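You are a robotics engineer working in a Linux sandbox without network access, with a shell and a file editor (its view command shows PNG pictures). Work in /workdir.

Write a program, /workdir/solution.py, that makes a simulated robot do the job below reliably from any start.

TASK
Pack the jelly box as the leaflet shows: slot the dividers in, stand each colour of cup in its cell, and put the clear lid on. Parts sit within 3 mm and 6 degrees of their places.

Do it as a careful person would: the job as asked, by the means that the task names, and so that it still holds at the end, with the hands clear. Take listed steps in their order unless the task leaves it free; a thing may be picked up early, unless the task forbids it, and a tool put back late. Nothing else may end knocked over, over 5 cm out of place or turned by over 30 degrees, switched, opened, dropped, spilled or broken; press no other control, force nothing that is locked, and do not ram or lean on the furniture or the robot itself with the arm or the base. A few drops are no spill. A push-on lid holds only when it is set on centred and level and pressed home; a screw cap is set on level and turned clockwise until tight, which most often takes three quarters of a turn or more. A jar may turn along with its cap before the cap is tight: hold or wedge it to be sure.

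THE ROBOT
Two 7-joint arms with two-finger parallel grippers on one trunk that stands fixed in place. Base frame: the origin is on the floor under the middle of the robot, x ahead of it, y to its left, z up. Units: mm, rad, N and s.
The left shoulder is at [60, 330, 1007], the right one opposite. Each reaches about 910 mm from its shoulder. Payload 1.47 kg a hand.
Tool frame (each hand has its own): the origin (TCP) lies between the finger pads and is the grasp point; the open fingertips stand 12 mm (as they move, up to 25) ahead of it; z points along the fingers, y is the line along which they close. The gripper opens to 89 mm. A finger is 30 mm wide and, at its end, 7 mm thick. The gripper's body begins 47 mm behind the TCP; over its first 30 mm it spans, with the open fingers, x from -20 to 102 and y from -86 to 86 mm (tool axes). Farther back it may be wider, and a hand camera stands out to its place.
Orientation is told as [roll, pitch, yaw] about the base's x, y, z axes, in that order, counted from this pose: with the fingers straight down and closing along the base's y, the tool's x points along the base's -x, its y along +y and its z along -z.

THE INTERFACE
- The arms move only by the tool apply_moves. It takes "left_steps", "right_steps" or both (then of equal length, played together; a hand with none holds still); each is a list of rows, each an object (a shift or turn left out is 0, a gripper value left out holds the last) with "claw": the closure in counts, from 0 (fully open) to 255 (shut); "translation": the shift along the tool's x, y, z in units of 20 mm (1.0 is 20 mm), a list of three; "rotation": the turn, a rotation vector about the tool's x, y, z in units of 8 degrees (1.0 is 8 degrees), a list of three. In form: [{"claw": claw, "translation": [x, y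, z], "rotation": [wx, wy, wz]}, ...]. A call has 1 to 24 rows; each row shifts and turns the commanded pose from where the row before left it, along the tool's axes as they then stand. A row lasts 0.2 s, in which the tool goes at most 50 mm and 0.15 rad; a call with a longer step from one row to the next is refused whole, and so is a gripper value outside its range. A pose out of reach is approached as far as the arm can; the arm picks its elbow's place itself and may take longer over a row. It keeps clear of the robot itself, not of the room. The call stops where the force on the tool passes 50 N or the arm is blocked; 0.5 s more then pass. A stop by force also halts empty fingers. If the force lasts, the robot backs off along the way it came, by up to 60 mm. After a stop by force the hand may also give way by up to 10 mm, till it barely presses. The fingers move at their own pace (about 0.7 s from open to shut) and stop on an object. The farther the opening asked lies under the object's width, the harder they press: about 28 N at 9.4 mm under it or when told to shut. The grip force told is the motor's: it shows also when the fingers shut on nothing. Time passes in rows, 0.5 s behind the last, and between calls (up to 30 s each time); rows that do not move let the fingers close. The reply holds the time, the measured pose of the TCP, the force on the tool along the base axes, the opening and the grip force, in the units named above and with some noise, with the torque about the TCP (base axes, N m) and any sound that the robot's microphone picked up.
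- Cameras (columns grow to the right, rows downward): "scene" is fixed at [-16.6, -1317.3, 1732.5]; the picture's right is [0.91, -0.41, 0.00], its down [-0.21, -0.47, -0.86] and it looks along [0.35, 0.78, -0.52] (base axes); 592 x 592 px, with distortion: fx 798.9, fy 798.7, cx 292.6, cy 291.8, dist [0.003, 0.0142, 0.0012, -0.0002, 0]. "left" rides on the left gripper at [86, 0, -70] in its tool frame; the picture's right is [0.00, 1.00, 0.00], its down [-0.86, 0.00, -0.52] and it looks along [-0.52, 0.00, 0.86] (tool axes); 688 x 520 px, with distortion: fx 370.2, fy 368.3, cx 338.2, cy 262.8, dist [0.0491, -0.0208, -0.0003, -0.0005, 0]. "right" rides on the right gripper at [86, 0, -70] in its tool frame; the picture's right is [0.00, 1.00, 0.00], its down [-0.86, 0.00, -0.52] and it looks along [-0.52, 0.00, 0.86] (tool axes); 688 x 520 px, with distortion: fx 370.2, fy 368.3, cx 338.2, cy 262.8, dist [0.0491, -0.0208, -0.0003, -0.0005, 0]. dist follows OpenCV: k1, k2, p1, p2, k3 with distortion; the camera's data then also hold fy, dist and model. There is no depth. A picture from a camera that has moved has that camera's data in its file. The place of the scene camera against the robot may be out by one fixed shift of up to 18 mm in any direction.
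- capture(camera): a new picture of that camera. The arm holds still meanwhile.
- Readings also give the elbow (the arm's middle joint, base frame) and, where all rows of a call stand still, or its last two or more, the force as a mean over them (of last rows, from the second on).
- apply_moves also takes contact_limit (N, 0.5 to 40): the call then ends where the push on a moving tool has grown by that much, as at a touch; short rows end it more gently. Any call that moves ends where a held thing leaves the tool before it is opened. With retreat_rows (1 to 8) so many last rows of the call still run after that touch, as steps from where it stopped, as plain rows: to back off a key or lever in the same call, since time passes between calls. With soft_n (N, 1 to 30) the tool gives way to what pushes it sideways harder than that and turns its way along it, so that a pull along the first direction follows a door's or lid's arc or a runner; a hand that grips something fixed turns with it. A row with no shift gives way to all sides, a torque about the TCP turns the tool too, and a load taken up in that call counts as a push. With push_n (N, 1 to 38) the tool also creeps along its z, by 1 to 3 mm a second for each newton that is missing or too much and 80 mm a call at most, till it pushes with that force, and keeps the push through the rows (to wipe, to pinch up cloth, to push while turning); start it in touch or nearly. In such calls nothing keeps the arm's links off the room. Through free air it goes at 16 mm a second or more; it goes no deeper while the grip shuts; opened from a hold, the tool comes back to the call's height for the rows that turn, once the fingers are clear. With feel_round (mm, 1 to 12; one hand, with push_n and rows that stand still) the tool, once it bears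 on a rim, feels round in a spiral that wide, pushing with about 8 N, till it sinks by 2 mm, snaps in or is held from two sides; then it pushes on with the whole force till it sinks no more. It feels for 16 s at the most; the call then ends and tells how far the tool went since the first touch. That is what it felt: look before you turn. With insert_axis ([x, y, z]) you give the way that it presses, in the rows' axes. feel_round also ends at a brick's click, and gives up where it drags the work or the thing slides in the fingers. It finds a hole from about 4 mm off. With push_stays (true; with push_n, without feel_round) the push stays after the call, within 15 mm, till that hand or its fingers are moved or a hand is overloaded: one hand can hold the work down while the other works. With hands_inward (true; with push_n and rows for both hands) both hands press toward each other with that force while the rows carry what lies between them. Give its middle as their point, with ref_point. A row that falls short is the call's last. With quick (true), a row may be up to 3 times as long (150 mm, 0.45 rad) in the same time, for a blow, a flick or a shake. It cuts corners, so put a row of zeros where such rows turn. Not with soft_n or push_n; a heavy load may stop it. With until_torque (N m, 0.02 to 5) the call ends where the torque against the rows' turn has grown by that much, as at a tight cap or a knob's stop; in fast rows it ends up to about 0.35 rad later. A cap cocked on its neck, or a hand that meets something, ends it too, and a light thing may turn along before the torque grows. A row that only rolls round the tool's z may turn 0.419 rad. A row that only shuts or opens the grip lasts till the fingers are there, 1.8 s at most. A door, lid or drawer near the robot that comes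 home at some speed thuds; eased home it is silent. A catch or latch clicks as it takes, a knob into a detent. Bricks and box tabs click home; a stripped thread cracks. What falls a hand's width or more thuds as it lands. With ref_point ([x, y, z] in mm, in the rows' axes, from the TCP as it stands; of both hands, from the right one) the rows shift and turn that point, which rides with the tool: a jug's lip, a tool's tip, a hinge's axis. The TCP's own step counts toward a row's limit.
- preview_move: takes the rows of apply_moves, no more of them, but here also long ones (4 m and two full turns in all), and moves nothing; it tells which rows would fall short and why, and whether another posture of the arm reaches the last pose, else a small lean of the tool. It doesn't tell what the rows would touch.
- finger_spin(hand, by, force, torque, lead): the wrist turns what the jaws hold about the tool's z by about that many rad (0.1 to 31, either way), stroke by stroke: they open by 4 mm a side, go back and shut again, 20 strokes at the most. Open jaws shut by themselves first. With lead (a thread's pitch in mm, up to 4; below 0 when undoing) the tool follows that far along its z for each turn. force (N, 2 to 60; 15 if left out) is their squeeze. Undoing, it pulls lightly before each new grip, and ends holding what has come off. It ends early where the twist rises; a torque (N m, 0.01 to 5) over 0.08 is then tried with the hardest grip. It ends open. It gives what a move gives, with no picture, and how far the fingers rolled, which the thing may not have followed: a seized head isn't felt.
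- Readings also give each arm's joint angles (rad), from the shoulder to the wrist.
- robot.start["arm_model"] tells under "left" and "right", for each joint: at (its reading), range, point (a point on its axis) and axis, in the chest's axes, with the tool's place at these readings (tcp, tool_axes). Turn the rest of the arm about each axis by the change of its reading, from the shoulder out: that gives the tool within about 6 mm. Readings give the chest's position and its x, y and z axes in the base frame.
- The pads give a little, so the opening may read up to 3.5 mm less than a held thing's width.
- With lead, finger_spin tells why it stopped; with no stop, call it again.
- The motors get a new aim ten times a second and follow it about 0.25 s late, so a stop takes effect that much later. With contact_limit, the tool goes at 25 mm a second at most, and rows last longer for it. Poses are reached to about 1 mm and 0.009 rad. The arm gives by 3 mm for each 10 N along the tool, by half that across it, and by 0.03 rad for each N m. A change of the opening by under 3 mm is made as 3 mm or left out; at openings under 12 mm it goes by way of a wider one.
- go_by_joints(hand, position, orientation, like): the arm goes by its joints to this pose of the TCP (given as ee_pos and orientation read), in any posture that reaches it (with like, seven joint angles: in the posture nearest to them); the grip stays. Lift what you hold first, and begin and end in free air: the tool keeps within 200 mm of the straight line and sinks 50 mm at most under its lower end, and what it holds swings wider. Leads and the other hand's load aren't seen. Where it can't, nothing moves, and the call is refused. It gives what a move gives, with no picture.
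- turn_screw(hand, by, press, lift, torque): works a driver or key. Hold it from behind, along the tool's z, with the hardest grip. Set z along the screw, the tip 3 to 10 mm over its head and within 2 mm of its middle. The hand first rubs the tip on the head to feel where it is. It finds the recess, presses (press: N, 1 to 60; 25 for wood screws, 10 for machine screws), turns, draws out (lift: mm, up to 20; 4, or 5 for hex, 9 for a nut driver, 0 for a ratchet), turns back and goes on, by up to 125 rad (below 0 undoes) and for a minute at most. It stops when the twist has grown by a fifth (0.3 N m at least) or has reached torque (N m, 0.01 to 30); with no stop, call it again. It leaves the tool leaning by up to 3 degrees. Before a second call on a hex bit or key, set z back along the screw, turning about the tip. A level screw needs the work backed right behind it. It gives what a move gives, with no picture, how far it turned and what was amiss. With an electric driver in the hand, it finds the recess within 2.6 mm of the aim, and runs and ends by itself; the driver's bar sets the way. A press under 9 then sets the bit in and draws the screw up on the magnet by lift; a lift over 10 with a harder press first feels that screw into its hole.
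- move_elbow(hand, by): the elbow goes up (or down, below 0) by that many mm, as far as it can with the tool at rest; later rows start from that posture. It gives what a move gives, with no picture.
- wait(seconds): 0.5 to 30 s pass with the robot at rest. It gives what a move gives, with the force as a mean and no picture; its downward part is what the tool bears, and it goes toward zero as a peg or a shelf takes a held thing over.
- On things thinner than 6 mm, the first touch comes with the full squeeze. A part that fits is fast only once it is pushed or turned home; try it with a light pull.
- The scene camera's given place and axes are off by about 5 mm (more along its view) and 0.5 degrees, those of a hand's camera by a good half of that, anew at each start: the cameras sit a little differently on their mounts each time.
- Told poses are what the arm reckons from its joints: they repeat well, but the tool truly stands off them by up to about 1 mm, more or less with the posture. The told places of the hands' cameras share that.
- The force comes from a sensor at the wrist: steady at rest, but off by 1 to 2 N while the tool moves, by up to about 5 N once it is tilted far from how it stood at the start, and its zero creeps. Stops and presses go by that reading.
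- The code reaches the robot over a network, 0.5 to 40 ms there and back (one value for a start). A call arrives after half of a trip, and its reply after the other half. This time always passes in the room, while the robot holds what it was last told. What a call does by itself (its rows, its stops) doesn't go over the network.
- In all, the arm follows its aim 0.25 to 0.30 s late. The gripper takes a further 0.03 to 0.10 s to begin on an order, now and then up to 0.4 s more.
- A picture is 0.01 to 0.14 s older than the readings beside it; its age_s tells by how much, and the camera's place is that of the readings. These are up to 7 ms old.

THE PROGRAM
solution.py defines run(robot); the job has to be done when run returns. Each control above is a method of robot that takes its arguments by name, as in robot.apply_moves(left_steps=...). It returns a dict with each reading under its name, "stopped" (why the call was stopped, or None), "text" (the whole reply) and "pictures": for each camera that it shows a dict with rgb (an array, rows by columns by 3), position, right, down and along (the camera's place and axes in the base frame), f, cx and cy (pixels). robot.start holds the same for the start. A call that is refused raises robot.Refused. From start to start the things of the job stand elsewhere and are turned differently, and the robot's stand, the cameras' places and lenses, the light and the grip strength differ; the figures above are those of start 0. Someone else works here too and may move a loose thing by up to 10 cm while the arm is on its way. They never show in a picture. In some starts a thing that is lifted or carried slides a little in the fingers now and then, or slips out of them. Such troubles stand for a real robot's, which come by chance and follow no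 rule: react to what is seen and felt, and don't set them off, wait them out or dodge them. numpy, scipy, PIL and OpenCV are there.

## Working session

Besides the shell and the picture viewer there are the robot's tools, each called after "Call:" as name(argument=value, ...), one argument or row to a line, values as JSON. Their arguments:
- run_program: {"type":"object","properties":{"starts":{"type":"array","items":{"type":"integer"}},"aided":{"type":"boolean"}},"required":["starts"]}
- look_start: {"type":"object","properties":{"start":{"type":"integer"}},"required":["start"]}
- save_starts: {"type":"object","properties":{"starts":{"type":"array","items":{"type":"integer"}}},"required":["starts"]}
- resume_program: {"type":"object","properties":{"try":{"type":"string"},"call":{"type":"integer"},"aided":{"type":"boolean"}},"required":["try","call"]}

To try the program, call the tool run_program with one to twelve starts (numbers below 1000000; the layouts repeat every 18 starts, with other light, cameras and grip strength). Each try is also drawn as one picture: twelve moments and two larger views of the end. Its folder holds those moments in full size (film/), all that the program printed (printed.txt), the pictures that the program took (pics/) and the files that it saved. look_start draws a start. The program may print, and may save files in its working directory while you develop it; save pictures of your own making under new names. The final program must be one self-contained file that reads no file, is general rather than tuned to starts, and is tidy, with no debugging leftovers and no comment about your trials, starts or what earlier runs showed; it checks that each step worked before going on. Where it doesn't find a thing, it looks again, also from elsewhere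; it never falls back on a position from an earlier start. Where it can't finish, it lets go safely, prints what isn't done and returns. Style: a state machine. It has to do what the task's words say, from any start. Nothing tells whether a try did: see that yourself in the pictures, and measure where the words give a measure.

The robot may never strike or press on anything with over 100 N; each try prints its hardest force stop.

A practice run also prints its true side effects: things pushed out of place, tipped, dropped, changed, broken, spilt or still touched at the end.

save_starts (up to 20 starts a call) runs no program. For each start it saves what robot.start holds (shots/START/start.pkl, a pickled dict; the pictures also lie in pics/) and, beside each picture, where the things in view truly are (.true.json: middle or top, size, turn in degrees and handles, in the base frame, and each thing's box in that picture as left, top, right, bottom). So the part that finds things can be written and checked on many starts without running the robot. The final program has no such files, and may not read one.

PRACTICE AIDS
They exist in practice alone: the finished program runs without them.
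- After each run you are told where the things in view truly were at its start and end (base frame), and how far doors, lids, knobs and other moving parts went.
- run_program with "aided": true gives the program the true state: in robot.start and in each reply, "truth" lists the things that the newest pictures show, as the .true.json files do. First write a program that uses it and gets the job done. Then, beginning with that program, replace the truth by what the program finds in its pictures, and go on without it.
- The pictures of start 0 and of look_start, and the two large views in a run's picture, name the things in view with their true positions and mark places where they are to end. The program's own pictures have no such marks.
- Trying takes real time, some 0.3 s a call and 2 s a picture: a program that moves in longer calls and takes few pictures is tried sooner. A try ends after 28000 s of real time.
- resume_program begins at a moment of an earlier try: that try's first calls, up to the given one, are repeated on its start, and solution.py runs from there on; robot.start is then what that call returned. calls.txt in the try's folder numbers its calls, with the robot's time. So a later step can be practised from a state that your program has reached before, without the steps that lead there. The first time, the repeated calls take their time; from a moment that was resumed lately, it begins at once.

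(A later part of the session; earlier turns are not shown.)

View /workdir/tmp/m.png

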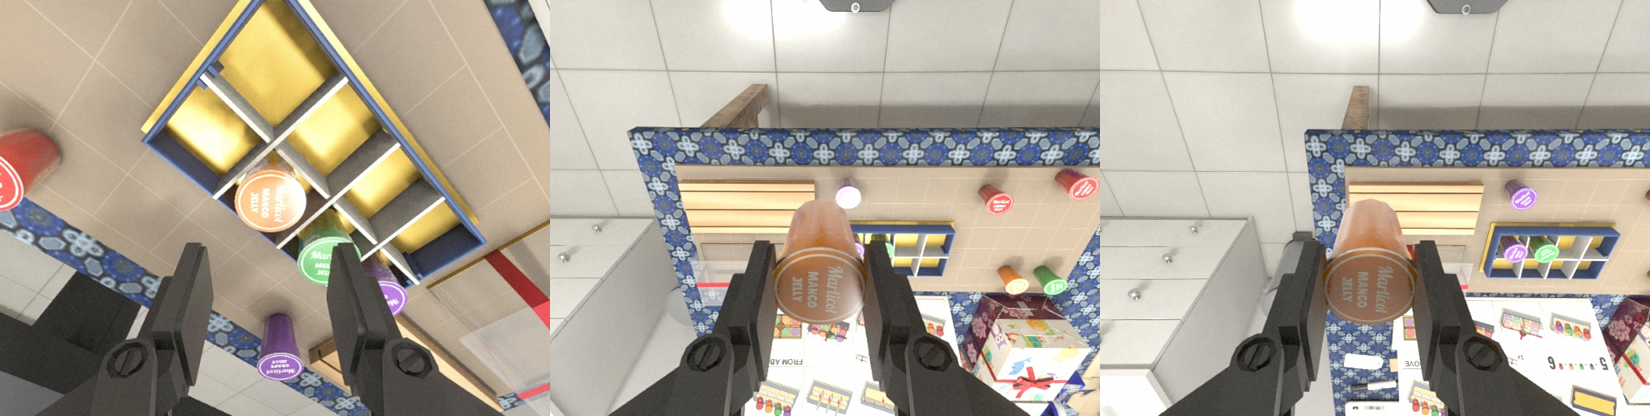

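```bash
cd /workdir && wc -l dev/*.py && cat dev/p1_core.py dev/p2_picture.py dev/p3_fit.py
```

```text
   38 dev/base.py
    5 dev/build.py
   38 dev/exp_util.py
   54 dev/load.py
   11 dev/mont.py
  146 dev/p1_core.py
  106 dev/p2_picture.py
  175 dev/p3_fit.py
   60 dev/p4_stereo.py
  330 dev/p5_things.py
  199 dev/p6_find.py
  178 dev/p7_arm.py
  134 dev/p8_plan.py
  402 dev/p9_job.py
    7 dev/show.py
   38 dev/trace.py
 1921 total
import cv2
import numpy as np
from scipy import ndimage
from scipy.spatial.transform import Rotation

UP = np.array([0.0, 0.0, 1.0])
TOOL_DOWN = np.diag([-1.0, 1.0, -1.0])
CORNERS = np.array(np.meshgrid([-1, 1], [-1, 1], [-1, 1])).reshape(3, -1).T


class Setback(Exception):
    """A step went wrong in a way that calls for a fresh look at the table."""


# ---------------------------------------------------------------- rigid poses

def turn(vector):
    """Rotation matrix of a rotation vector."""
    return Rotation.from_rotvec(np.array(vector, float)).as_matrix()


def turn_vector(matrix):
    return Rotation.from_matrix(matrix).as_rotvec()


def frame(position=(0, 0, 0), axes=None):
    """4 x 4 pose from a position and a matrix of axes."""
    pose = np.eye(4)
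    pose[:3, 3] = position
    if axes is not None:
        pose[:3, :3] = axes
    return pose


def flat(x, y, z, yaw=0.0):
    """Pose of a thing that stands level."""
    return frame((x, y, z), turn(UP * yaw))


def inverse(pose):
    return frame(-pose[:3, :3].T @ pose[:3, 3], pose[:3, :3].T)


def carry(pose, points):
    """Points of a pose's own frame, in the outer frame."""
    return np.asarray(points, float) @ pose[:3, :3].T + pose[:3, 3]


def shifted(pose, by):
    return frame(pose[:3, 3] + by, pose[:3, :3])


def twist(six):
    """Pose from a shift and a rotation vector."""
    return frame(six[:3], turn(six[3:6]))


def yaw_of(pose):
    return np.arctan2(pose[1, 0], pose[0, 0])


def wrap(angle, period=2 * np.pi):
    return (angle + period / 2) % period - period / 2


def gap_between(a, b):
    """Distance (mm) and angle (rad) between two poses."""
    return np.linalg.norm(a[:3, 3] - b[:3, 3]), np.linalg.norm(turn_vector(a[:3, :3].T @ b[:3, :3]))


def pointing(yaw, lean=0.0):
    """Tool axes: fingers down, turned by yaw, leaning so that the camera's side rises (lean > 0)."""
    return turn(UP * yaw) @ turn([0, lean, 0]) @ TOOL_DOWN


# ---------------------------------------------------------------- the arm's joints

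class Linkage:
    """Forward and inverse kinematics of one arm, for many postures at once."""

    def __init__(self, model, chest):
        self.zero = np.array(model["at"])
        self.low, self.high = np.array(model["range"]).T
        self.points = carry(chest, model["point"])
        self.axes = np.array(model["axis"]) @ chest[:3, :3].T
        self.axes /= np.linalg.norm(self.axes, axis=1, keepdims=True)
        self.tool = chest @ frame(model["tcp"], Rotation.from_matrix(np.array(model["tool_axes"]).T).as_matrix())
        self.cross = np.array([np.cross(np.eye(3), axis) for axis in self.axes])
        self.shoulder = self.points[0]

    def forward(self, joints):
        """Tool poses, and each joint's point and axis."""
        joints = np.atleast_2d(joints)
        count = len(joints)
        axes, origin = np.tile(np.eye(3), (count, 1, 1)), np.zeros((count, 3))
        points, lines = np.zeros((count, 7, 3)), np.zeros((count, 7, 3))
        for j in range(7):
            points[:, j] = axes @ self.points[j] + origin
            lines[:, j] = axes @ self.axes[j]
            angle = (joints[:, j] - self.zero[j])[:, None, None]
            k = self.cross[j]
            axes = axes @ (np.eye(3) + np.sin(angle) * k + (1 - np.cos(angle)) * (k @ k))
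            origin = points[:, j] - axes @ self.points[j]
        poses = np.tile(np.eye(4), (count, 1, 1))
        poses[:, :3, :3] = axes @ self.tool[:3, :3]
        poses[:, :3, 3] = axes @ self.tool[:3, 3] + origin
        return poses, points, lines

    def solve(self, poses, seeds=None, margin=0.15):
        """Elbow-up postures for tool poses, and whether each reaches its pose."""
        poses = np.array(poses).reshape(-1, 4, 4)
        joints = self._seeds(poses) if seeds is None else np.array(np.broadcast_to(seeds, (len(poses), 7)))
        low, high = self.low + margin, self.high - margin
        low[3] = 0.55
        for step in range(30):
            error, jacobian = self._error(joints, poses)
            pull = np.zeros_like(joints)
            if seeds is None and step < 20:
                pull[:, 2] = -0.3 * joints[:, 2]
            for _ in range(2):
                rest = error - np.einsum("nij,nj->ni", jacobian, pull)
                normal = jacobian @ jacobian.transpose(0, 2, 1) + 25.0 * np.eye(6)
                change = pull + np.einsum("nij,ni->nj", jacobian, np.linalg.solve(normal, rest[..., None])[..., 0])
                pinned = ((joints <= low) & (change < 0)) | ((joints >= high) & (change > 0))
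                if not pinned.any():
                    break
                jacobian = jacobian * ~pinned[:, None, :]
            change /= np.maximum(1.0, np.abs(change).max(1, keepdims=True) / 0.4)
            joints = np.clip(joints + change, low, high)
        return joints, np.linalg.norm(self._error(joints, poses)[0], axis=1) < 1.0

    def _error(self, joints, poses):
        now, points, lines = self.forward(joints)
        spin = turn_vector(poses[:, :3, :3] @ now[:, :3, :3].transpose(0, 2, 1))
        error = np.hstack([poses[:, :3, 3] - now[:, :3, 3], 200.0 * spin])
        jacobian = np.concatenate([np.cross(lines, now[:, None, :3, 3] - points), 200.0 * lines], axis=2)
        return error, jacobian.transpose(0, 2, 1)

    def _seeds(self, poses):
        wrist = poses[:, :3, 3] - 247.0 * poses[:, :3, 2] - self.shoulder
        joints = np.tile([0.0, 0.2, 0.0, 1.7, 0.0, 1.25, 0.0], (len(poses), 1))
        joints[:, 0] = self.axes[0, 2] * np.arctan2(wrist[:, 1], wrist[:, 0])
        now, _, lines = self.forward(joints)
        have, want = now[:, :3, 1], poses[:, :3, 1]
        joints[:, 6] = np.arctan2(np.sum(np.cross(have, want) * lines[:, 6], 1), np.sum(have * want, 1))
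        return joints


# ---------------------------------------------------------------- pictures

class Camera:
    """What is known of a hand's camera: its pose on the hand and the gains that undo its colour cast."""

    def __init__(self, mount):
        self.mount, self.gains = mount, np.ones(3, np.float32)


class Picture:
    """One picture of a hand's camera, with the hand's pose and opening at that moment."""

    def __init__(self, data, camera, tool, opening):
        self.rgb = np.asarray(data["rgb"])[..., :3]
        self.focal = np.array([data["f"], data.get("fy", data["f"])], float)
        self.centre = np.array([data["cx"], data["cy"]], float)
        self.dist = np.array(data.get("dist", np.zeros(5)), float)
        self.size = np.array(self.rgb.shape[1::-1])
        self.camera, self.tool, self.opening = camera, tool, opening
        self.smooth = cv2.GaussianBlur(self.rgb.astype(np.float32), (0, 0), 0.7)
        self.fingers = finger_mask(self)

    @staticmethod
    def told_pose(data):
        axes = np.array([data["right"], data["down"], data["along"]], float).T
        return frame(data["position"], Rotation.from_matrix(axes).as_matrix())

    @property
    def eye(self):
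        return self.tool @ self.camera.mount

    def project(self, points, eye=None):
        """Pixels of points; those behind or far beside the camera land off the picture."""
        local = carry(inverse(self.eye if eye is None else eye), points)
        depth = np.maximum(local[..., 2], 1e-3)
        x, y = np.clip(local[..., 0] / depth, -1.5, 1.5), np.clip(local[..., 1] / depth, -1.5, 1.5)
        k1, k2, p1, p2, k3 = self.dist
        r = x * x + y * y
        gain = 1 + r * (k1 + r * (k2 + r * k3))
        u = x * gain + 2 * p1 * x * y + p2 * (r + 2 * x * x)
        v = y * gain + p1 * (r + 2 * y * y) + 2 * p2 * x * y
        pixels = np.stack([u, v], -1) * self.focal + self.centre
        pixels[local[..., 2] < 5] = -1e4
        return pixels

    def matrix(self):
        return np.array([[self.focal[0], 0, self.centre[0]], [0, self.focal[1], self.centre[1]], [0, 0, 1]])

    def within(self, pixels, border=2):
        return np.all((pixels >= border) & (pixels <= self.size - 1 - border), axis=-1)

    def shows(self, pixels):
        """Which pixels lie in the picture and beside the fingers."""
        columns, rows = np.clip(pixels, 0, self.size - 1).astype(int).T
        return self.within(pixels) & (self.fingers[rows, columns] == 0)

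    def colours(self, pixels):
        """Balanced colours at pixels (an array of any shape that ends in 2)."""
        spots = np.asarray(pixels, np.float32).reshape(-1, 2)
        padded = np.zeros((len(spots) // 512 * 512 + 512, 2), np.float32)
        padded[:len(spots)] = spots
        values = cv2.remap(self.smooth, padded.reshape(-1, 512, 2), None, cv2.INTER_LINEAR,
                           borderMode=cv2.BORDER_REPLICATE)
        return values.reshape(-1, 3)[:len(spots)].reshape(pixels.shape[:-1] + (3,)) * self.camera.gains


def finger_mask(picture):
    mask = np.zeros(picture.rgb.shape[:2], np.uint8)
    for middle, half in finger_blocks(picture.opening, 5.0):
        pixels = picture.project(carry(picture.tool @ middle, CORNERS * half))
        cv2.fillConvexPoly(mask, cv2.convexHull(pixels.astype(np.int32)), 1)
    return mask


# ---------------------------------------------------------------- colours

BOARD_TINT = np.array([1.17, 1.0, 0.79])
# hue and its spread in degrees, and the saturations between which the likeness rises from 0 to 1
HUES = {"red": (-3, 12, 0.2, 0.45), "orange": (27, 9, 0.45, 0.65), "green": (122, 35, 0.1, 0.3),
        "purple": (277, 22, 0.1, 0.3), "blue": (222, 20, 0.15, 0.4), "yellow": (46, 7, 0.4, 0.55),
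        "brown": (33, 14, 0.12, 0.22)}


def ramp(values, zero, one):
    return np.clip((values - zero) / (one - zero), 0, 1)


def likeness(colours, name):
    """How much colours are like a named one, from 0 to 1."""
    red, green, blue = np.moveaxis(colours, -1, 0)
    across, along = (green - blue) * 0.866, red - (green + blue) / 2
    saturation = np.hypot(across, along) / (colours.max(-1) + 10)
    hue, spread, pale, full = HUES[name]
    off = np.abs(wrap(np.degrees(np.arctan2(across, along)) - hue, 360))
    return ramp(off, 1.7 * spread, spread) * ramp(saturation, pale, full)


def blueness(colours):
    """It stays the same in light and shade."""
    return np.clip(np.log((colours[..., 2] + 12) / (colours[..., 0] + 12)), -0.4, 0.5)


def whiteness(colours):
    return np.log(colours.min(-1) + 12)


# ---------------------------------------------------------------- fitting outlines to pictures

def block(x, y, z, pose=None):
    """A solid block from its three spans: (pose of its middle, half sizes)."""
    spans = np.array([x, y, z], float)
    return (np.eye(4) if pose is None else pose) @ frame(spans.mean(1)), np.abs(spans[:, 1] - spans[:, 0]) / 2


def placed(pose, blocks):
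    return [(pose @ middle, half) for middle, half in blocks]


def behind(blocks, eye, points, through=False):
    """Which points are hidden from the eye by a block (through: or have one behind them)."""
    hit = np.zeros(len(points), bool)
    for middle, half in blocks:
        back = inverse(middle)
        start = carry(back, eye)
        way = carry(back, points) - start
        way[np.abs(way) < 1e-9] = 1e-9
        one, two = (-half - start) / way, (half - start) / way
        enter, leave = np.minimum(one, two).max(1), np.maximum(one, two).min(1)
        hit |= (enter < leave) & (leave > 0) & (through | (enter < 0.995))
    return hit


def block_outline(blocks, eye, spacing=4.0):
    """Points, tangents and outward directions along the common silhouette of some blocks."""
    points, tangents, outward = [], [], []
    for middle, half in blocks:
        local = carry(inverse(middle), eye)
        for along in range(3):
            i, j = (along + 1) % 3, (along + 2) % 3
            count = max(2, int(2 * half[along] / spacing))
            for si, sj in ((1, 1), (1, -1), (-1, 1), (-1, -1)):
                if (si * local[i] > half[i]) == (sj * local[j] > half[j]):
                    continue
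                edge, out = np.zeros((count, 3)), np.zeros(3)
                edge[:, along] = ((np.arange(count) + 0.5) / count * 2 - 1) * half[along]
                edge[:, i], edge[:, j], out[i], out[j] = si * half[i], sj * half[j], si, sj
                points.append(carry(middle, edge))
                tangents.append(np.tile(middle[:3, along], (count, 1)))
                outward.append(np.tile(middle[:3, :3] @ out, (count, 1)))
    points, tangents, outward = np.vstack(points), np.vstack(tangents), np.vstack(outward)
    aside = np.cross(points - eye, tangents)
    aside *= (np.sign(np.sum(aside * outward, 1)) / (np.linalg.norm(aside, axis=1) + 1e-9))[:, None]
    free = ~behind(blocks, eye, points + 0.1 * aside, True) & ~behind(blocks, eye, points + 1.5 * aside, True)
    return points[free], tangents[free], aside[free]


def outline_in(picture, thing, pose, hiding, border):
    """The parts of a thing's outline that a picture shows: cue, points (own frame), pixels and their normals."""
    eye = picture.eye[:3, 3]
    covers = list(hiding) + placed(picture.tool, finger_blocks(picture.opening, border))
    for cue, (points, tangents, outward) in thing.outlines(carry(inverse(pose), eye)):
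        pixels, ahead, outside = [picture.project(carry(pose, points + 0.2 * way)) for way in (0, tangents, outward)]
        normals = (ahead - pixels)[:, ::-1] * [1, -1]
        normals *= (np.sign(np.sum(normals * (outside - pixels), 1)) / (np.linalg.norm(normals, axis=1) + 1e-9))[:, None]
        seen = picture.within(pixels, 5) & ~behind(covers, eye, carry(pose, points))
        if seen.any():
            yield cue, points[seen], pixels[seen], normals[seen]


def best_shift(pictures, thing, pose, shifts, width, hiding=()):
    """Tries shifts of a pose. Gives the one with the most contrast along the outline, and that from 0 to 1."""
    total, count = np.zeros(len(shifts)), 0
    for picture in pictures:
        for cue, points, _, normals in outline_in(picture, thing, pose, hiding, 2.0):
            pixels = picture.project(carry(pose, points) + shifts[:, None])
            contrast = cue(picture.colours(pixels - width * normals)) - cue(picture.colours(pixels + width * normals))
            total += np.clip(contrast / 0.25, -0.5, 1).sum(1)
            count += len(points)
    return shifted(pose, shifts[total.argmax()]), total.max() / max(count, 30)


def grid(reach, step, heights=(0,)):
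    steps = np.arange(-int(reach / step), int(reach / step) + 1) * step
    return np.stack(np.meshgrid(steps, steps, heights), -1).reshape(-1, 3).astype(float)


def find_edges(picture, pixels, normals, cue, reach):
    """Looks along each normal for the fall of the cue. Gives the edges' pixels, and which were found."""
    def profile(offsets):
        return picture.colours(pixels[:, None] + normals[:, None] * offsets[..., None])

    steps = np.arange(-reach - 1.5, reach + 1.6, 0.5)
    values = cue(profile(np.tile(steps, (len(pixels), 1))))
    fall = values[:, :-6] - values[:, 6:]
    best = (fall * (1 - 0.4 * (steps[3:-3] / reach) ** 2)).argmax(1)
    found = fall[np.arange(len(best)), best] > 0.1
    offset = steps[3:-3][best]
    for _ in range(2):
        colours = profile(offset[:, None] + np.linspace(-2, 2, 9))
        step = colours[:, 0] - colours[:, -1]
        share = np.einsum("nkc,nc->nk", colours - colours[:, -1:], step) / (np.sum(step * step, 1)[:, None] + 1e-6)
        offset = offset + np.clip((share.sum(1) - 4.5) / 2, -1, 1)
    return pixels + normals * offset[:, None], found


class Fit:
    """A fitted pose; for each picture, how many outline points are in view and how many lie on an edge."""

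    def __init__(self, pose, seen, hits):
        self.pose, self.seen, self.hits = pose, np.array(seen), np.array(hits)
        self.share = self.hits.sum() / max(self.seen.sum(), 20)


def match_edges(picture, thing, pose, reach, hiding):
    """Outline points of a thing with the edges found for them, and how many were looked for."""
    matches, count = [(np.zeros((0, 3)), np.zeros((0, 2)), np.zeros((0, 2)))], 0
    for cue, points, pixels, normals in outline_in(picture, thing, pose, hiding, 1.0 + reach / 4):
        edges, found = find_edges(picture, pixels, normals, cue, reach)
        matches.append((points[found], edges[found], normals[found]))
        count += len(points)
    return [np.vstack(part) for part in zip(*matches)], count


def fit_outline(pictures, thing, pose, slack, reaches, hiding=(), mount_slack=np.zeros(6), starts=None):
    """Moves a pose till the thing's outline lies on the pictures' edges.

    slack: how far each of the six freedoms may plausibly be off (mm, degrees; 0 holds it).
    reaches: how far to look for the edges in each round (pixels).
    mount_slack: the slack of the camera's mount, which is corrected along with the pose.
    starts: for each picture, the pose near which the first round looks for the edges.
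    A last freedom takes up how much wider or narrower than they are things look."""
    slack = np.r_[slack, mount_slack, 0.5].astype(float)
    slack[[3, 4, 5, 9, 10, 11]] *= np.pi / 180
    free, state = np.flatnonzero(slack), np.zeros(13)
    mounts = [picture.camera.mount for picture in pictures]

    def misses(values):
        now, tweak = pose @ twist(values), twist(values[6:])
        return [np.sum((picture.project(carry(now, points), picture.tool @ mount @ tweak) - pixels) * normals, 1)
                + values[12] for picture, mount, (points, pixels, normals) in zip(pictures, mounts, matches)]

    for reach in reaches:
        near, starts = starts or [pose @ twist(state)] * len(pictures), None
        matches, counts = zip(*[match_edges(picture, thing, at, reach, hiding) for picture, at in zip(pictures, near)])
        miss = np.concatenate(misses(state))
        if len(miss) < 8:
            break
        slopes = np.stack([np.concatenate(misses(state + 1e-3 * slack * (np.arange(13) == k))) - miss for k in free], 1) * 1e3
        change = np.zeros(len(free))
        for scale in np.geomspace(reach / 2, max(reach / 8, 0.4), 6):
            weights = 1 / (1 + ((miss + slopes @ change) / scale) ** 2) ** 2 / (3 * scale) ** 2
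            normal = slopes.T @ (slopes * weights[:, None]) + np.eye(len(free))
            change = -np.linalg.solve(normal, slopes.T @ (weights * miss) + state[free] / slack[free])
        state[free] += change * slack[free]
        for picture, mount in zip(pictures, mounts):
            picture.camera.mount = mount @ twist(state[6:])
    result = Fit(pose @ twist(state), counts, [np.sum(np.abs(miss) < 1.3) for miss in misses(state)])
    result.state = state; result.matches = matches; result.miss = misses(state)  # DEV
    return result


# ---------------------------------------------------------------- the hand's shape

def tip_reach(opening):
    """How far the fingertips stand ahead of the TCP: they swing forward as they close."""
    return np.sqrt(55.0 ** 2 - (opening / 2 - 9.0) ** 2) - 30.0


def finger_blocks(opening, grow=0.0):
    tip, inner = tip_reach(opening), opening / 2
    blocks = []
    for side in (-1, 1):
        blocks.append(block((-15 - grow, 15 + grow), (side * (inner - grow), side * (inner + 7 + grow)),
                            (tip - 40, tip + grow)))
        blocks.append(block((-15 - grow, 15 + grow), (side * (inner - grow), side * (inner + 14 + grow)),
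                            (tip - 52, tip - 18 + grow)))
        blocks.append(block((-19 - grow, 19 + grow), (side * min(inner, 10), side * (max(inner, 25) + 30 + grow)),
                            (-70, tip - 44 + grow)))
    return blocks
```

```bash
cd /workdir && cat dev/p5_things.py
```

```text
# ---------------------------------------------------------------- the things of the job

FLOOR = 4.0
PITCH = 50.5
COLOURS = ("purple", "green", "orange", "red")
LEAFLET_ROWS = (COLOURS, COLOURS[::-1])


def block_distance(blocks, points):
    nearest = np.full(points.shape[:-1], np.inf)
    for middle, half in blocks:
        outside = np.abs(carry(inverse(middle), points)) - half
        nearest = np.minimum(nearest, np.linalg.norm(np.maximum(outside, 0), axis=-1) + np.minimum(outside.max(-1), 0))
    return nearest


def post_distance(points, radius, low, high):
    """Distance from a round post on the z axis."""
    outside = np.stack([np.hypot(points[..., 0], points[..., 1]) - radius,
                        np.maximum(low - points[..., 2], points[..., 2] - high)], -1)
    return np.linalg.norm(np.maximum(outside, 0), axis=-1) + np.minimum(outside.max(-1), 0)


def block_skin(blocks, spacing):
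    """Points on the faces of blocks."""
    points = []
    for middle, half in blocks:
        steps = [np.linspace(-1, 1, int(np.ceil(2 * size / spacing)) + 1) for size in half]
        grid = np.stack(np.meshgrid(*steps), -1).reshape(-1, 3)
        points.append(carry(middle, grid[np.abs(grid).max(1) == 1] * half))
    return np.vstack(points)


def straight(start, end, outward, count):
    """Outline points along a line."""
    start, end = np.array(start, float), np.array(end, float)
    way = (end - start) / np.linalg.norm(end - start)
    return np.linspace(start, end, count), np.tile(way, (count, 1)), np.tile(np.array(outward, float), (count, 1))


def joined(parts):
    return [np.vstack(part) for part in zip(*parts)]


class Grip:
    """A way to hold a thing: `point` (own frame) lies `depth` behind the fingertips and `aside` along the tool's x.

    The thing is `width` wide there. The fingers come `wide` open, are asked for `tight` and let go to `loose`."""

    def __init__(self, cost, point, yaw, lean, depth, aside, width, wide, tight, loose):
        self.cost, self.width, self.wide, self.tight, self.loose = cost, width, wide, tight, loose
        self.pose = frame(point, pointing(yaw, np.radians(lean))) @ frame((-aside, 0, depth - tip_reach(width)))


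def depth_for(drop, lean, aside=0.0):
    """The depth of a leaning grip whose lowest corner lies `drop` under the point held."""
    return (drop - (15 - abs(aside)) * abs(np.sin(np.radians(lean)))) / np.cos(np.radians(lean))


class Thing:
    """A thing on the table. Its pose is that of the middle of its foot, with x along its length.

    spins: the turns in which it looks the same.
    legs: it is lowered in legs, each down to a height over its seat (mm) and with a limit to the force (N).
    aside: how far beside its goal it is held to be looked at.
    dodge: how far it is shifted toward the spot on which it has caught."""

    name, blocks, span, height = "", (), 130.0, 0.0
    spins, aside, dodge = (0.0, np.pi), 0.0, -1.0
    legs = ((37, 3), (32, 3), (28, 3), (20, 3), (5, 8), (-9, 5))

    def __init__(self, pose):
        self.pose = pose

    def distance(self, points):
        return block_distance(placed(self.pose, self.blocks), points)

    def covers(self):
        """The blocks by which it hides other things."""
        return placed(self.pose, self.blocks)

    def skin(self):
        return block_skin(self.blocks, 12.0)

    def middle(self):
        return carry(self.pose, UP * self.height / 2)

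    def tilt(self):
        return np.arccos(np.clip(self.pose[2, 2], -1, 1))


class Board(Thing):
    name, span, height, half = "board", 405.0, 9.0, np.array([375.0, 145.0])
    blocks = [block((-375, 375), (-145, 145), (0, 9))]

    def outlines(self, eye):
        return [(lambda colours: -blueness(colours), block_outline(self.blocks, eye, 12.0))]

    def top(self):
        return self.pose[2, 3] + self.height

    def inset(self, points):
        """How far inside the board's edge points lie."""
        return (self.half - np.abs(carry(inverse(self.pose), points)[..., :2])).min(-1)


class Box(Thing):
    name, height = "box", 28.0
    walls = ([block((-104.6, 104.6), (side * 49.9, side * 53.5), (3.5, 28)) for side in (-1, 1)]
             + [block((side * 101.2, side * 104.6), (-53.5, 53.5), (3.5, 28)) for side in (-1, 1)])
    blocks = walls + [block((-111, 111), (-60, 60), (0, FLOOR))] + [
        block((side * 94, side * 102), (-6, 6), (0, 30)) for side in (-1, 1)]

    def outlines(self, eye):
        points, tangents, outward = block_outline(self.walls, eye)
        off_ribs = np.abs(points[:, 1]) > 12
        return [(blueness, (points[off_ribs], tangents[off_ribs], outward[off_ribs]))]

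    def holds(self, points):
        return np.all(np.abs(carry(inverse(self.pose), points)[..., :2]) < (104, 53), axis=-1)

    def refit(self, pictures, hiding):
        return fit_outline(pictures, self, self.pose, (4, 4, 0, 0, 0, 2), (10, 6, 4, 3), hiding)

    @staticmethod
    def places():
        """What goes where, in the leaflet's order: (name, pose in the box)."""
        places = [("long divider", flat(0, 0, FLOOR))]
        places += [("short divider", flat(k * PITCH, 0, FLOOR, np.pi / 2)) for k in (0, -1, 1)]
        for side, row in zip((1, -1), LEAFLET_ROWS):
            places += [(colour + " cup", flat((k - 1.5) * PITCH, side * PITCH / 2, FLOOR)) for k, colour in enumerate(row)]
        return places + [("lid", flat(0, 0, FLOOR))]


class Divider(Thing):
    height, aside = 30.0, 15.0
    LENGTHS = {"long divider": 201.0, "short divider": 99.0}

    def __init__(self, pose, name):
        super().__init__(pose)
        self.name, self.end = name, self.LENGTHS[name] / 2
        self.blocks = [block((-self.end, self.end), (-1.5, 1.5), (0, 30))]

    def grips(self):
        """By the top edge, with the end on the camera's side in view."""
        return [Grip(abs(lean) + cost, (self.end - inset, 0, 30), np.pi, lean, depth_for(14, lean), 0, 3, 22, 0, 13)
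                for lean in range(-40, 41, 10) for inset, cost in ((74, 0), (25, 25))]

    def refit(self, pictures, hiding):
        return fit_outline(pictures, self, self.pose, (4, 3, 3, 0, 2, 2), (10, 6, 4, 3), hiding)

    def refit_held(self, picture):
        """Seen edge-on it is a strip. Where the strip stops, and where its top ends, tell its slide and its tip."""
        eye = carry(inverse(self.pose), picture.eye[:3, 3])
        side = np.sign(eye[0])
        along = np.arange(self.end - 25, self.end + 35, 0.1)
        lanes = [picture.project(carry(self.pose, np.outer(along, [side, 0, 0]) + [0, y, 30])) for y in (-2.5, -0.4, 0.4, 2.5)]
        left, *inner, right = np.log(picture.colours(np.array(lanes)) + 12)
        middle = np.mean(inner, axis=0)
        strip = np.linalg.norm(middle - np.array([left, right, (left + right) / 2]), axis=2).min(0)
        before = np.roll(ndimage.minimum_filter1d(strip, 11), 9)
        after = np.roll(ndimage.uniform_filter1d(strip, 11), -9)
        edge = np.linalg.norm(np.roll(middle, 2, 0) - np.roll(middle, -2, 0), axis=1)
        stop = (before - after) / (before + after + 0.15) * (1 + np.minimum(edge / (before + 0.1), 1))
        slides, tips = np.reshape(np.meshgrid(np.arange(-12, 12, 0.1), np.radians(np.arange(-12, 12.1, 0.5))), (2, -1))
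        pivot = carry(inverse(self.pose), picture.tool[:3, 3])

        def corner(height):
            x, z = side * self.end - pivot[0], height - pivot[2]
            x, z = (pivot[0] + slides + x * np.cos(tips) + z * np.sin(tips), pivot[2] + z * np.cos(tips) - x * np.sin(tips))
            return side * (eye[0] + (x - eye[0]) * (eye[2] - 30) / (eye[2] - z))

        top, foot = corner(30), corner(0)
        found = np.interp(np.maximum(top, foot), along, stop)
        crease = np.interp(top, along, np.tanh(edge / 0.1)) * (top < foot - 1)
        best = np.argmax(found + 0.25 * crease - 0.3 * (slides / 12) ** 2 - 1.2 * np.abs(tips))
        pose = self.pose @ frame(pivot + [slides[best], 0, 0], turn([0, tips[best], 0])) @ frame(-pivot)
        return Fit(pose, [30], [30 * (found[best] > 0.6)])

    def outlines(self, eye):
        """The bright top edge, with those ends that show against what lies behind."""
        end, parts = self.end, []
        for side in (-1, 1):
            parts.append(straight((3 - end, side * 1.5, 30), (end - 3, side * 1.5, 30), (0, side, 0), int(end / 2)))
            if side * eye[0] < end:
                parts.append(straight((side * end, -0.6, 30), (side * end, 0.6, 30), (side, 0, 0), 6))
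        return [(whiteness, joined(parts))]


class Cup(Thing):
    height, foot, rim, label, ring = 46.0, 13.7, 18.5, 20.3, (16.7, 18.1)
    span, taper = 50.0, (rim - foot) / height
    blocks = [block((-16, 16), (-16, 16), (0, 46))]
    spins, legs = np.radians(np.arange(0, 360, 15)), ((20, 3), (5, 3), (-9, 2.5))
    ROUND = np.array([[np.cos(a), np.sin(a), 0] for a in np.radians(np.arange(0, 360, 7.5))])

    def __init__(self, pose, colour):
        super().__init__(pose)
        self.colour, self.name = colour, colour + " cup"

    def distance(self, points):
        local = carry(inverse(self.pose), points)
        return post_distance(local, self.foot + self.taper * np.clip(local[..., 2], 0, self.height), 0, self.height)

    def skin(self):
        return np.vstack([self.ROUND[::4] * (self.foot + self.taper * z) + UP * z for z in (0, 23, 46)])

    def grips(self):
        """By the rim from above for the cells; from the side or by the foot for cups that have fallen over."""
        grips = []
        for lean in range(-36, 37, 12):
            aside = -np.clip(lean * 0.4, -7, 7)
            grips.append(Grip(abs(lean), UP * 44.5, 0, lean, depth_for(10.5, lean, aside), aside, 37, 47, 32, 44))
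        for lean, z, width, cost in ((68, 40, 37, 40), (58, 40, 37, 42), (48, 40, 37, 52), (84, 36, 37, 60),
                                     (104, 20, 35, 70), (120, 14, 33, 80), (135, 14, 33, 90), (148, 12, 32, 110)):
            for sign in (1, -1):
                for depth, aside, extra in ((10, 0, 0), (9, 7, 5), (9, -7, 5), (7, 0, 10)):
                    grips.append(Grip(cost + extra, UP * z, 0, sign * lean, depth, aside, width, 47, width - 5, 46))
        return grips

    def refit(self, pictures, hiding):
        if self.tilt() < 0.3:
            pose, _ = best_shift(pictures, self, self.pose, grid(12, 2.0), 3.0, hiding)
            pose, _ = best_shift(pictures, self, pose, grid(2.5, 0.8, (-2, 0, 2)), 1.5, hiding)
            return fit_outline(pictures, self, pose, (2, 2, 2, 0, 0, 0), (3, 2), hiding)
        pose, _ = best_shift(pictures, self, self.pose, grid(12, 2.0), 4.0, hiding)
        fit = fit_outline(pictures, self, pose, (4, 4, 4, 12, 4, 0), (12, 8, 5, 3), hiding)
        axis = fit.pose[:3, 2]
        fit.pose[:3, :3] = turn(UP * np.arctan2(axis[1], axis[0])) @ turn([0, np.arccos(axis[2]), 0])
        return fit

    def refit_held(self, picture):
        """Between the pads it can slide in their plane and swing about its rim."""
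        slides = grid(8, 1.0)[:, [0, 2, 1]] @ self.pose[:3, :3].T
        rim = frame(UP * 44)
        swung = [self.pose @ rim @ frame(axes=turn([0, angle, 0])) @ inverse(rim) for angle in np.radians(range(-24, 25, 6))]
        pose, _ = max((best_shift([picture], self, pose, slides, 2.0) for pose in swung), key=lambda pair: pair[1])
        return fit_outline([picture], self, pose, (3, 1, 3, 0, 4, 0), (5, 3, 3))

    def body_cue(self, colours):
        return likeness(colours, self.colour)

    def label_cue(self, colours):
        return 0.5 * likeness(colours, self.colour) + np.log(colours.max(-1) + 12)

    def outlines(self, eye):
        """From above the label and its white ring. The glossy body shows well only from the side."""
        along, top = np.cross(UP, self.ROUND), UP * self.height
        distance = np.linalg.norm(eye - top)
        steepness, outlines = (eye[2] - self.height) / distance, []
        if steepness > 0.45:
            outlines.append((self.label_cue, (self.ROUND * self.label + top, along, self.ROUND)))
            if distance < 260:
                outlines.append((whiteness, joined([(self.ROUND * self.ring[0] + top, along, -self.ROUND),
                                                    (self.ROUND * self.ring[1] + top, along, self.ROUND)])))
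        if steepness < (0.7 if distance < 260 else 0.45):
            outlines.append((self.body_cue, self.silhouette(eye)))
        return outlines

    def fillings(self, pictures):
        """For each colour of cup, how much of it the pictures show on the cup's side or on its label."""
        outward = np.tile(self.ROUND[::2], (3, 1))
        heights = np.repeat([[8], [18], [28]], len(outward) // 3, axis=0)
        side = outward * (self.foot + self.taper * heights) + UP * heights
        label = outward * heights / 2 + UP * self.height
        shares = []
        for points, normals in ((side, outward), (label, UP)):
            points, colours = carry(self.pose, points), [np.zeros((8, 3))]
            for picture in pictures:
                sight, pixels = picture.eye[:3, 3] - points, picture.project(points)
                facing = np.sum(sight @ self.pose[:3, :3] * normals, 1) > 0.45 * np.linalg.norm(sight, axis=1)
                colours.append(picture.colours(pixels[facing & picture.shows(pixels)]))
            shares.append([likeness(np.vstack(colours), colour).mean() for colour in COLOURS])
        return dict(zip(COLOURS, np.max(shares, axis=0)))

    def silhouette(self, eye):
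        facing = self.foot + self.taper * eye[2]
        side_seen, parts = self.ROUND @ eye > facing, []
        for radius, z, out in ((self.foot, 0, -1), (self.rim, self.height, 1)):
            edge = self.ROUND[side_seen != (out * (eye[2] - z) > 0)]
            parts.append((edge * radius + UP * z, np.cross(UP, edge), edge + UP * out))
        if abs(facing) < 0.9 * np.hypot(eye[0], eye[1]):
            for sign in (-1, 1):
                out = turn(UP * (np.arctan2(eye[1], eye[0]) + sign * np.arccos(facing / np.hypot(eye[0], eye[1]))))[:, 0]
                parts.append(straight(out * (self.foot + 0.4) + UP * 4, out * (self.rim - 0.4) + UP * 42, out, 16))
        points, tangents, outward = joined(parts)
        aside = np.cross(points - eye, tangents)
        return points, tangents, aside * (np.sign(np.sum(aside * outward, 1)) / np.linalg.norm(aside, axis=1))[:, None]

    @classmethod
    def lying(cls, x, y, level, heading):
        """The pose of a cup on its side, with its middle over (x, y) and its top toward the heading."""
        axes = turn(UP * heading) @ turn([0, np.pi / 2 - np.arctan(cls.taper), 0])
        return frame((x, y, level + (cls.foot + cls.rim) / 2), axes) @ frame(-UP * cls.height / 2)


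class Lid(Thing):
    name, height, bow, dodge = "lid", 55.0, 20.0, 1.5
    blocks = [block((-108, 108), (-57, 57), (0, 55))]
    ribbons = ([block((-108.5, 108.5), (-5.6, 5.6), (55, 55.4)), block((-5.6, 5.6), (-57.3, 57.3), (55, 55.4))]
               + [block((side * 108.1, side * 108.5), (-5.6, 5.6), (3, 55)) for side in (-1, 1)]
               + [block((-5.6, 5.6), (side * 56.9, side * 57.3), (3, 55)) for side in (-1, 1)])
    knot = [block((-bow, bow), (-bow, bow), (55, 78))]

    def distance(self, points):
        return np.minimum(super().distance(points), post_distance(carry(inverse(self.pose), points), self.bow, 55, 78))

    def covers(self):
        return placed(self.pose, self.ribbons + self.knot)

    def grips(self):
        """By the bow."""
        return [Grip(abs(lean) + 8 * (yaw % 90 > 0), UP * 66, np.radians(yaw), lean, depth_for(7, lean), 0, 40, 56, 29, 54)
                for lean in range(-30, 31, 10) for yaw in range(0, 180, 15)]

    def refit(self, pictures, hiding):
        return fit_outline(pictures, self, self.pose, (6, 6, 3, 3, 3, 4), (12, 8, 4, 3), hiding)

    def refit_held(self, picture):
        return fit_outline([picture], self, self.pose, (3, 3, 3, 4, 4, 5), (16, 10, 5, 3))

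    def cue(self, colours):
        return np.log((colours[..., 0] + 12) / (colours[..., 1] + 12))

    def outlines(self, eye):
        points, tangents, outward = block_outline(self.ribbons, eye)
        free = ~behind(self.knot, eye, points + 3 * outward, True)
        return [(self.cue, (points[free], tangents[free], outward[free]))]
```

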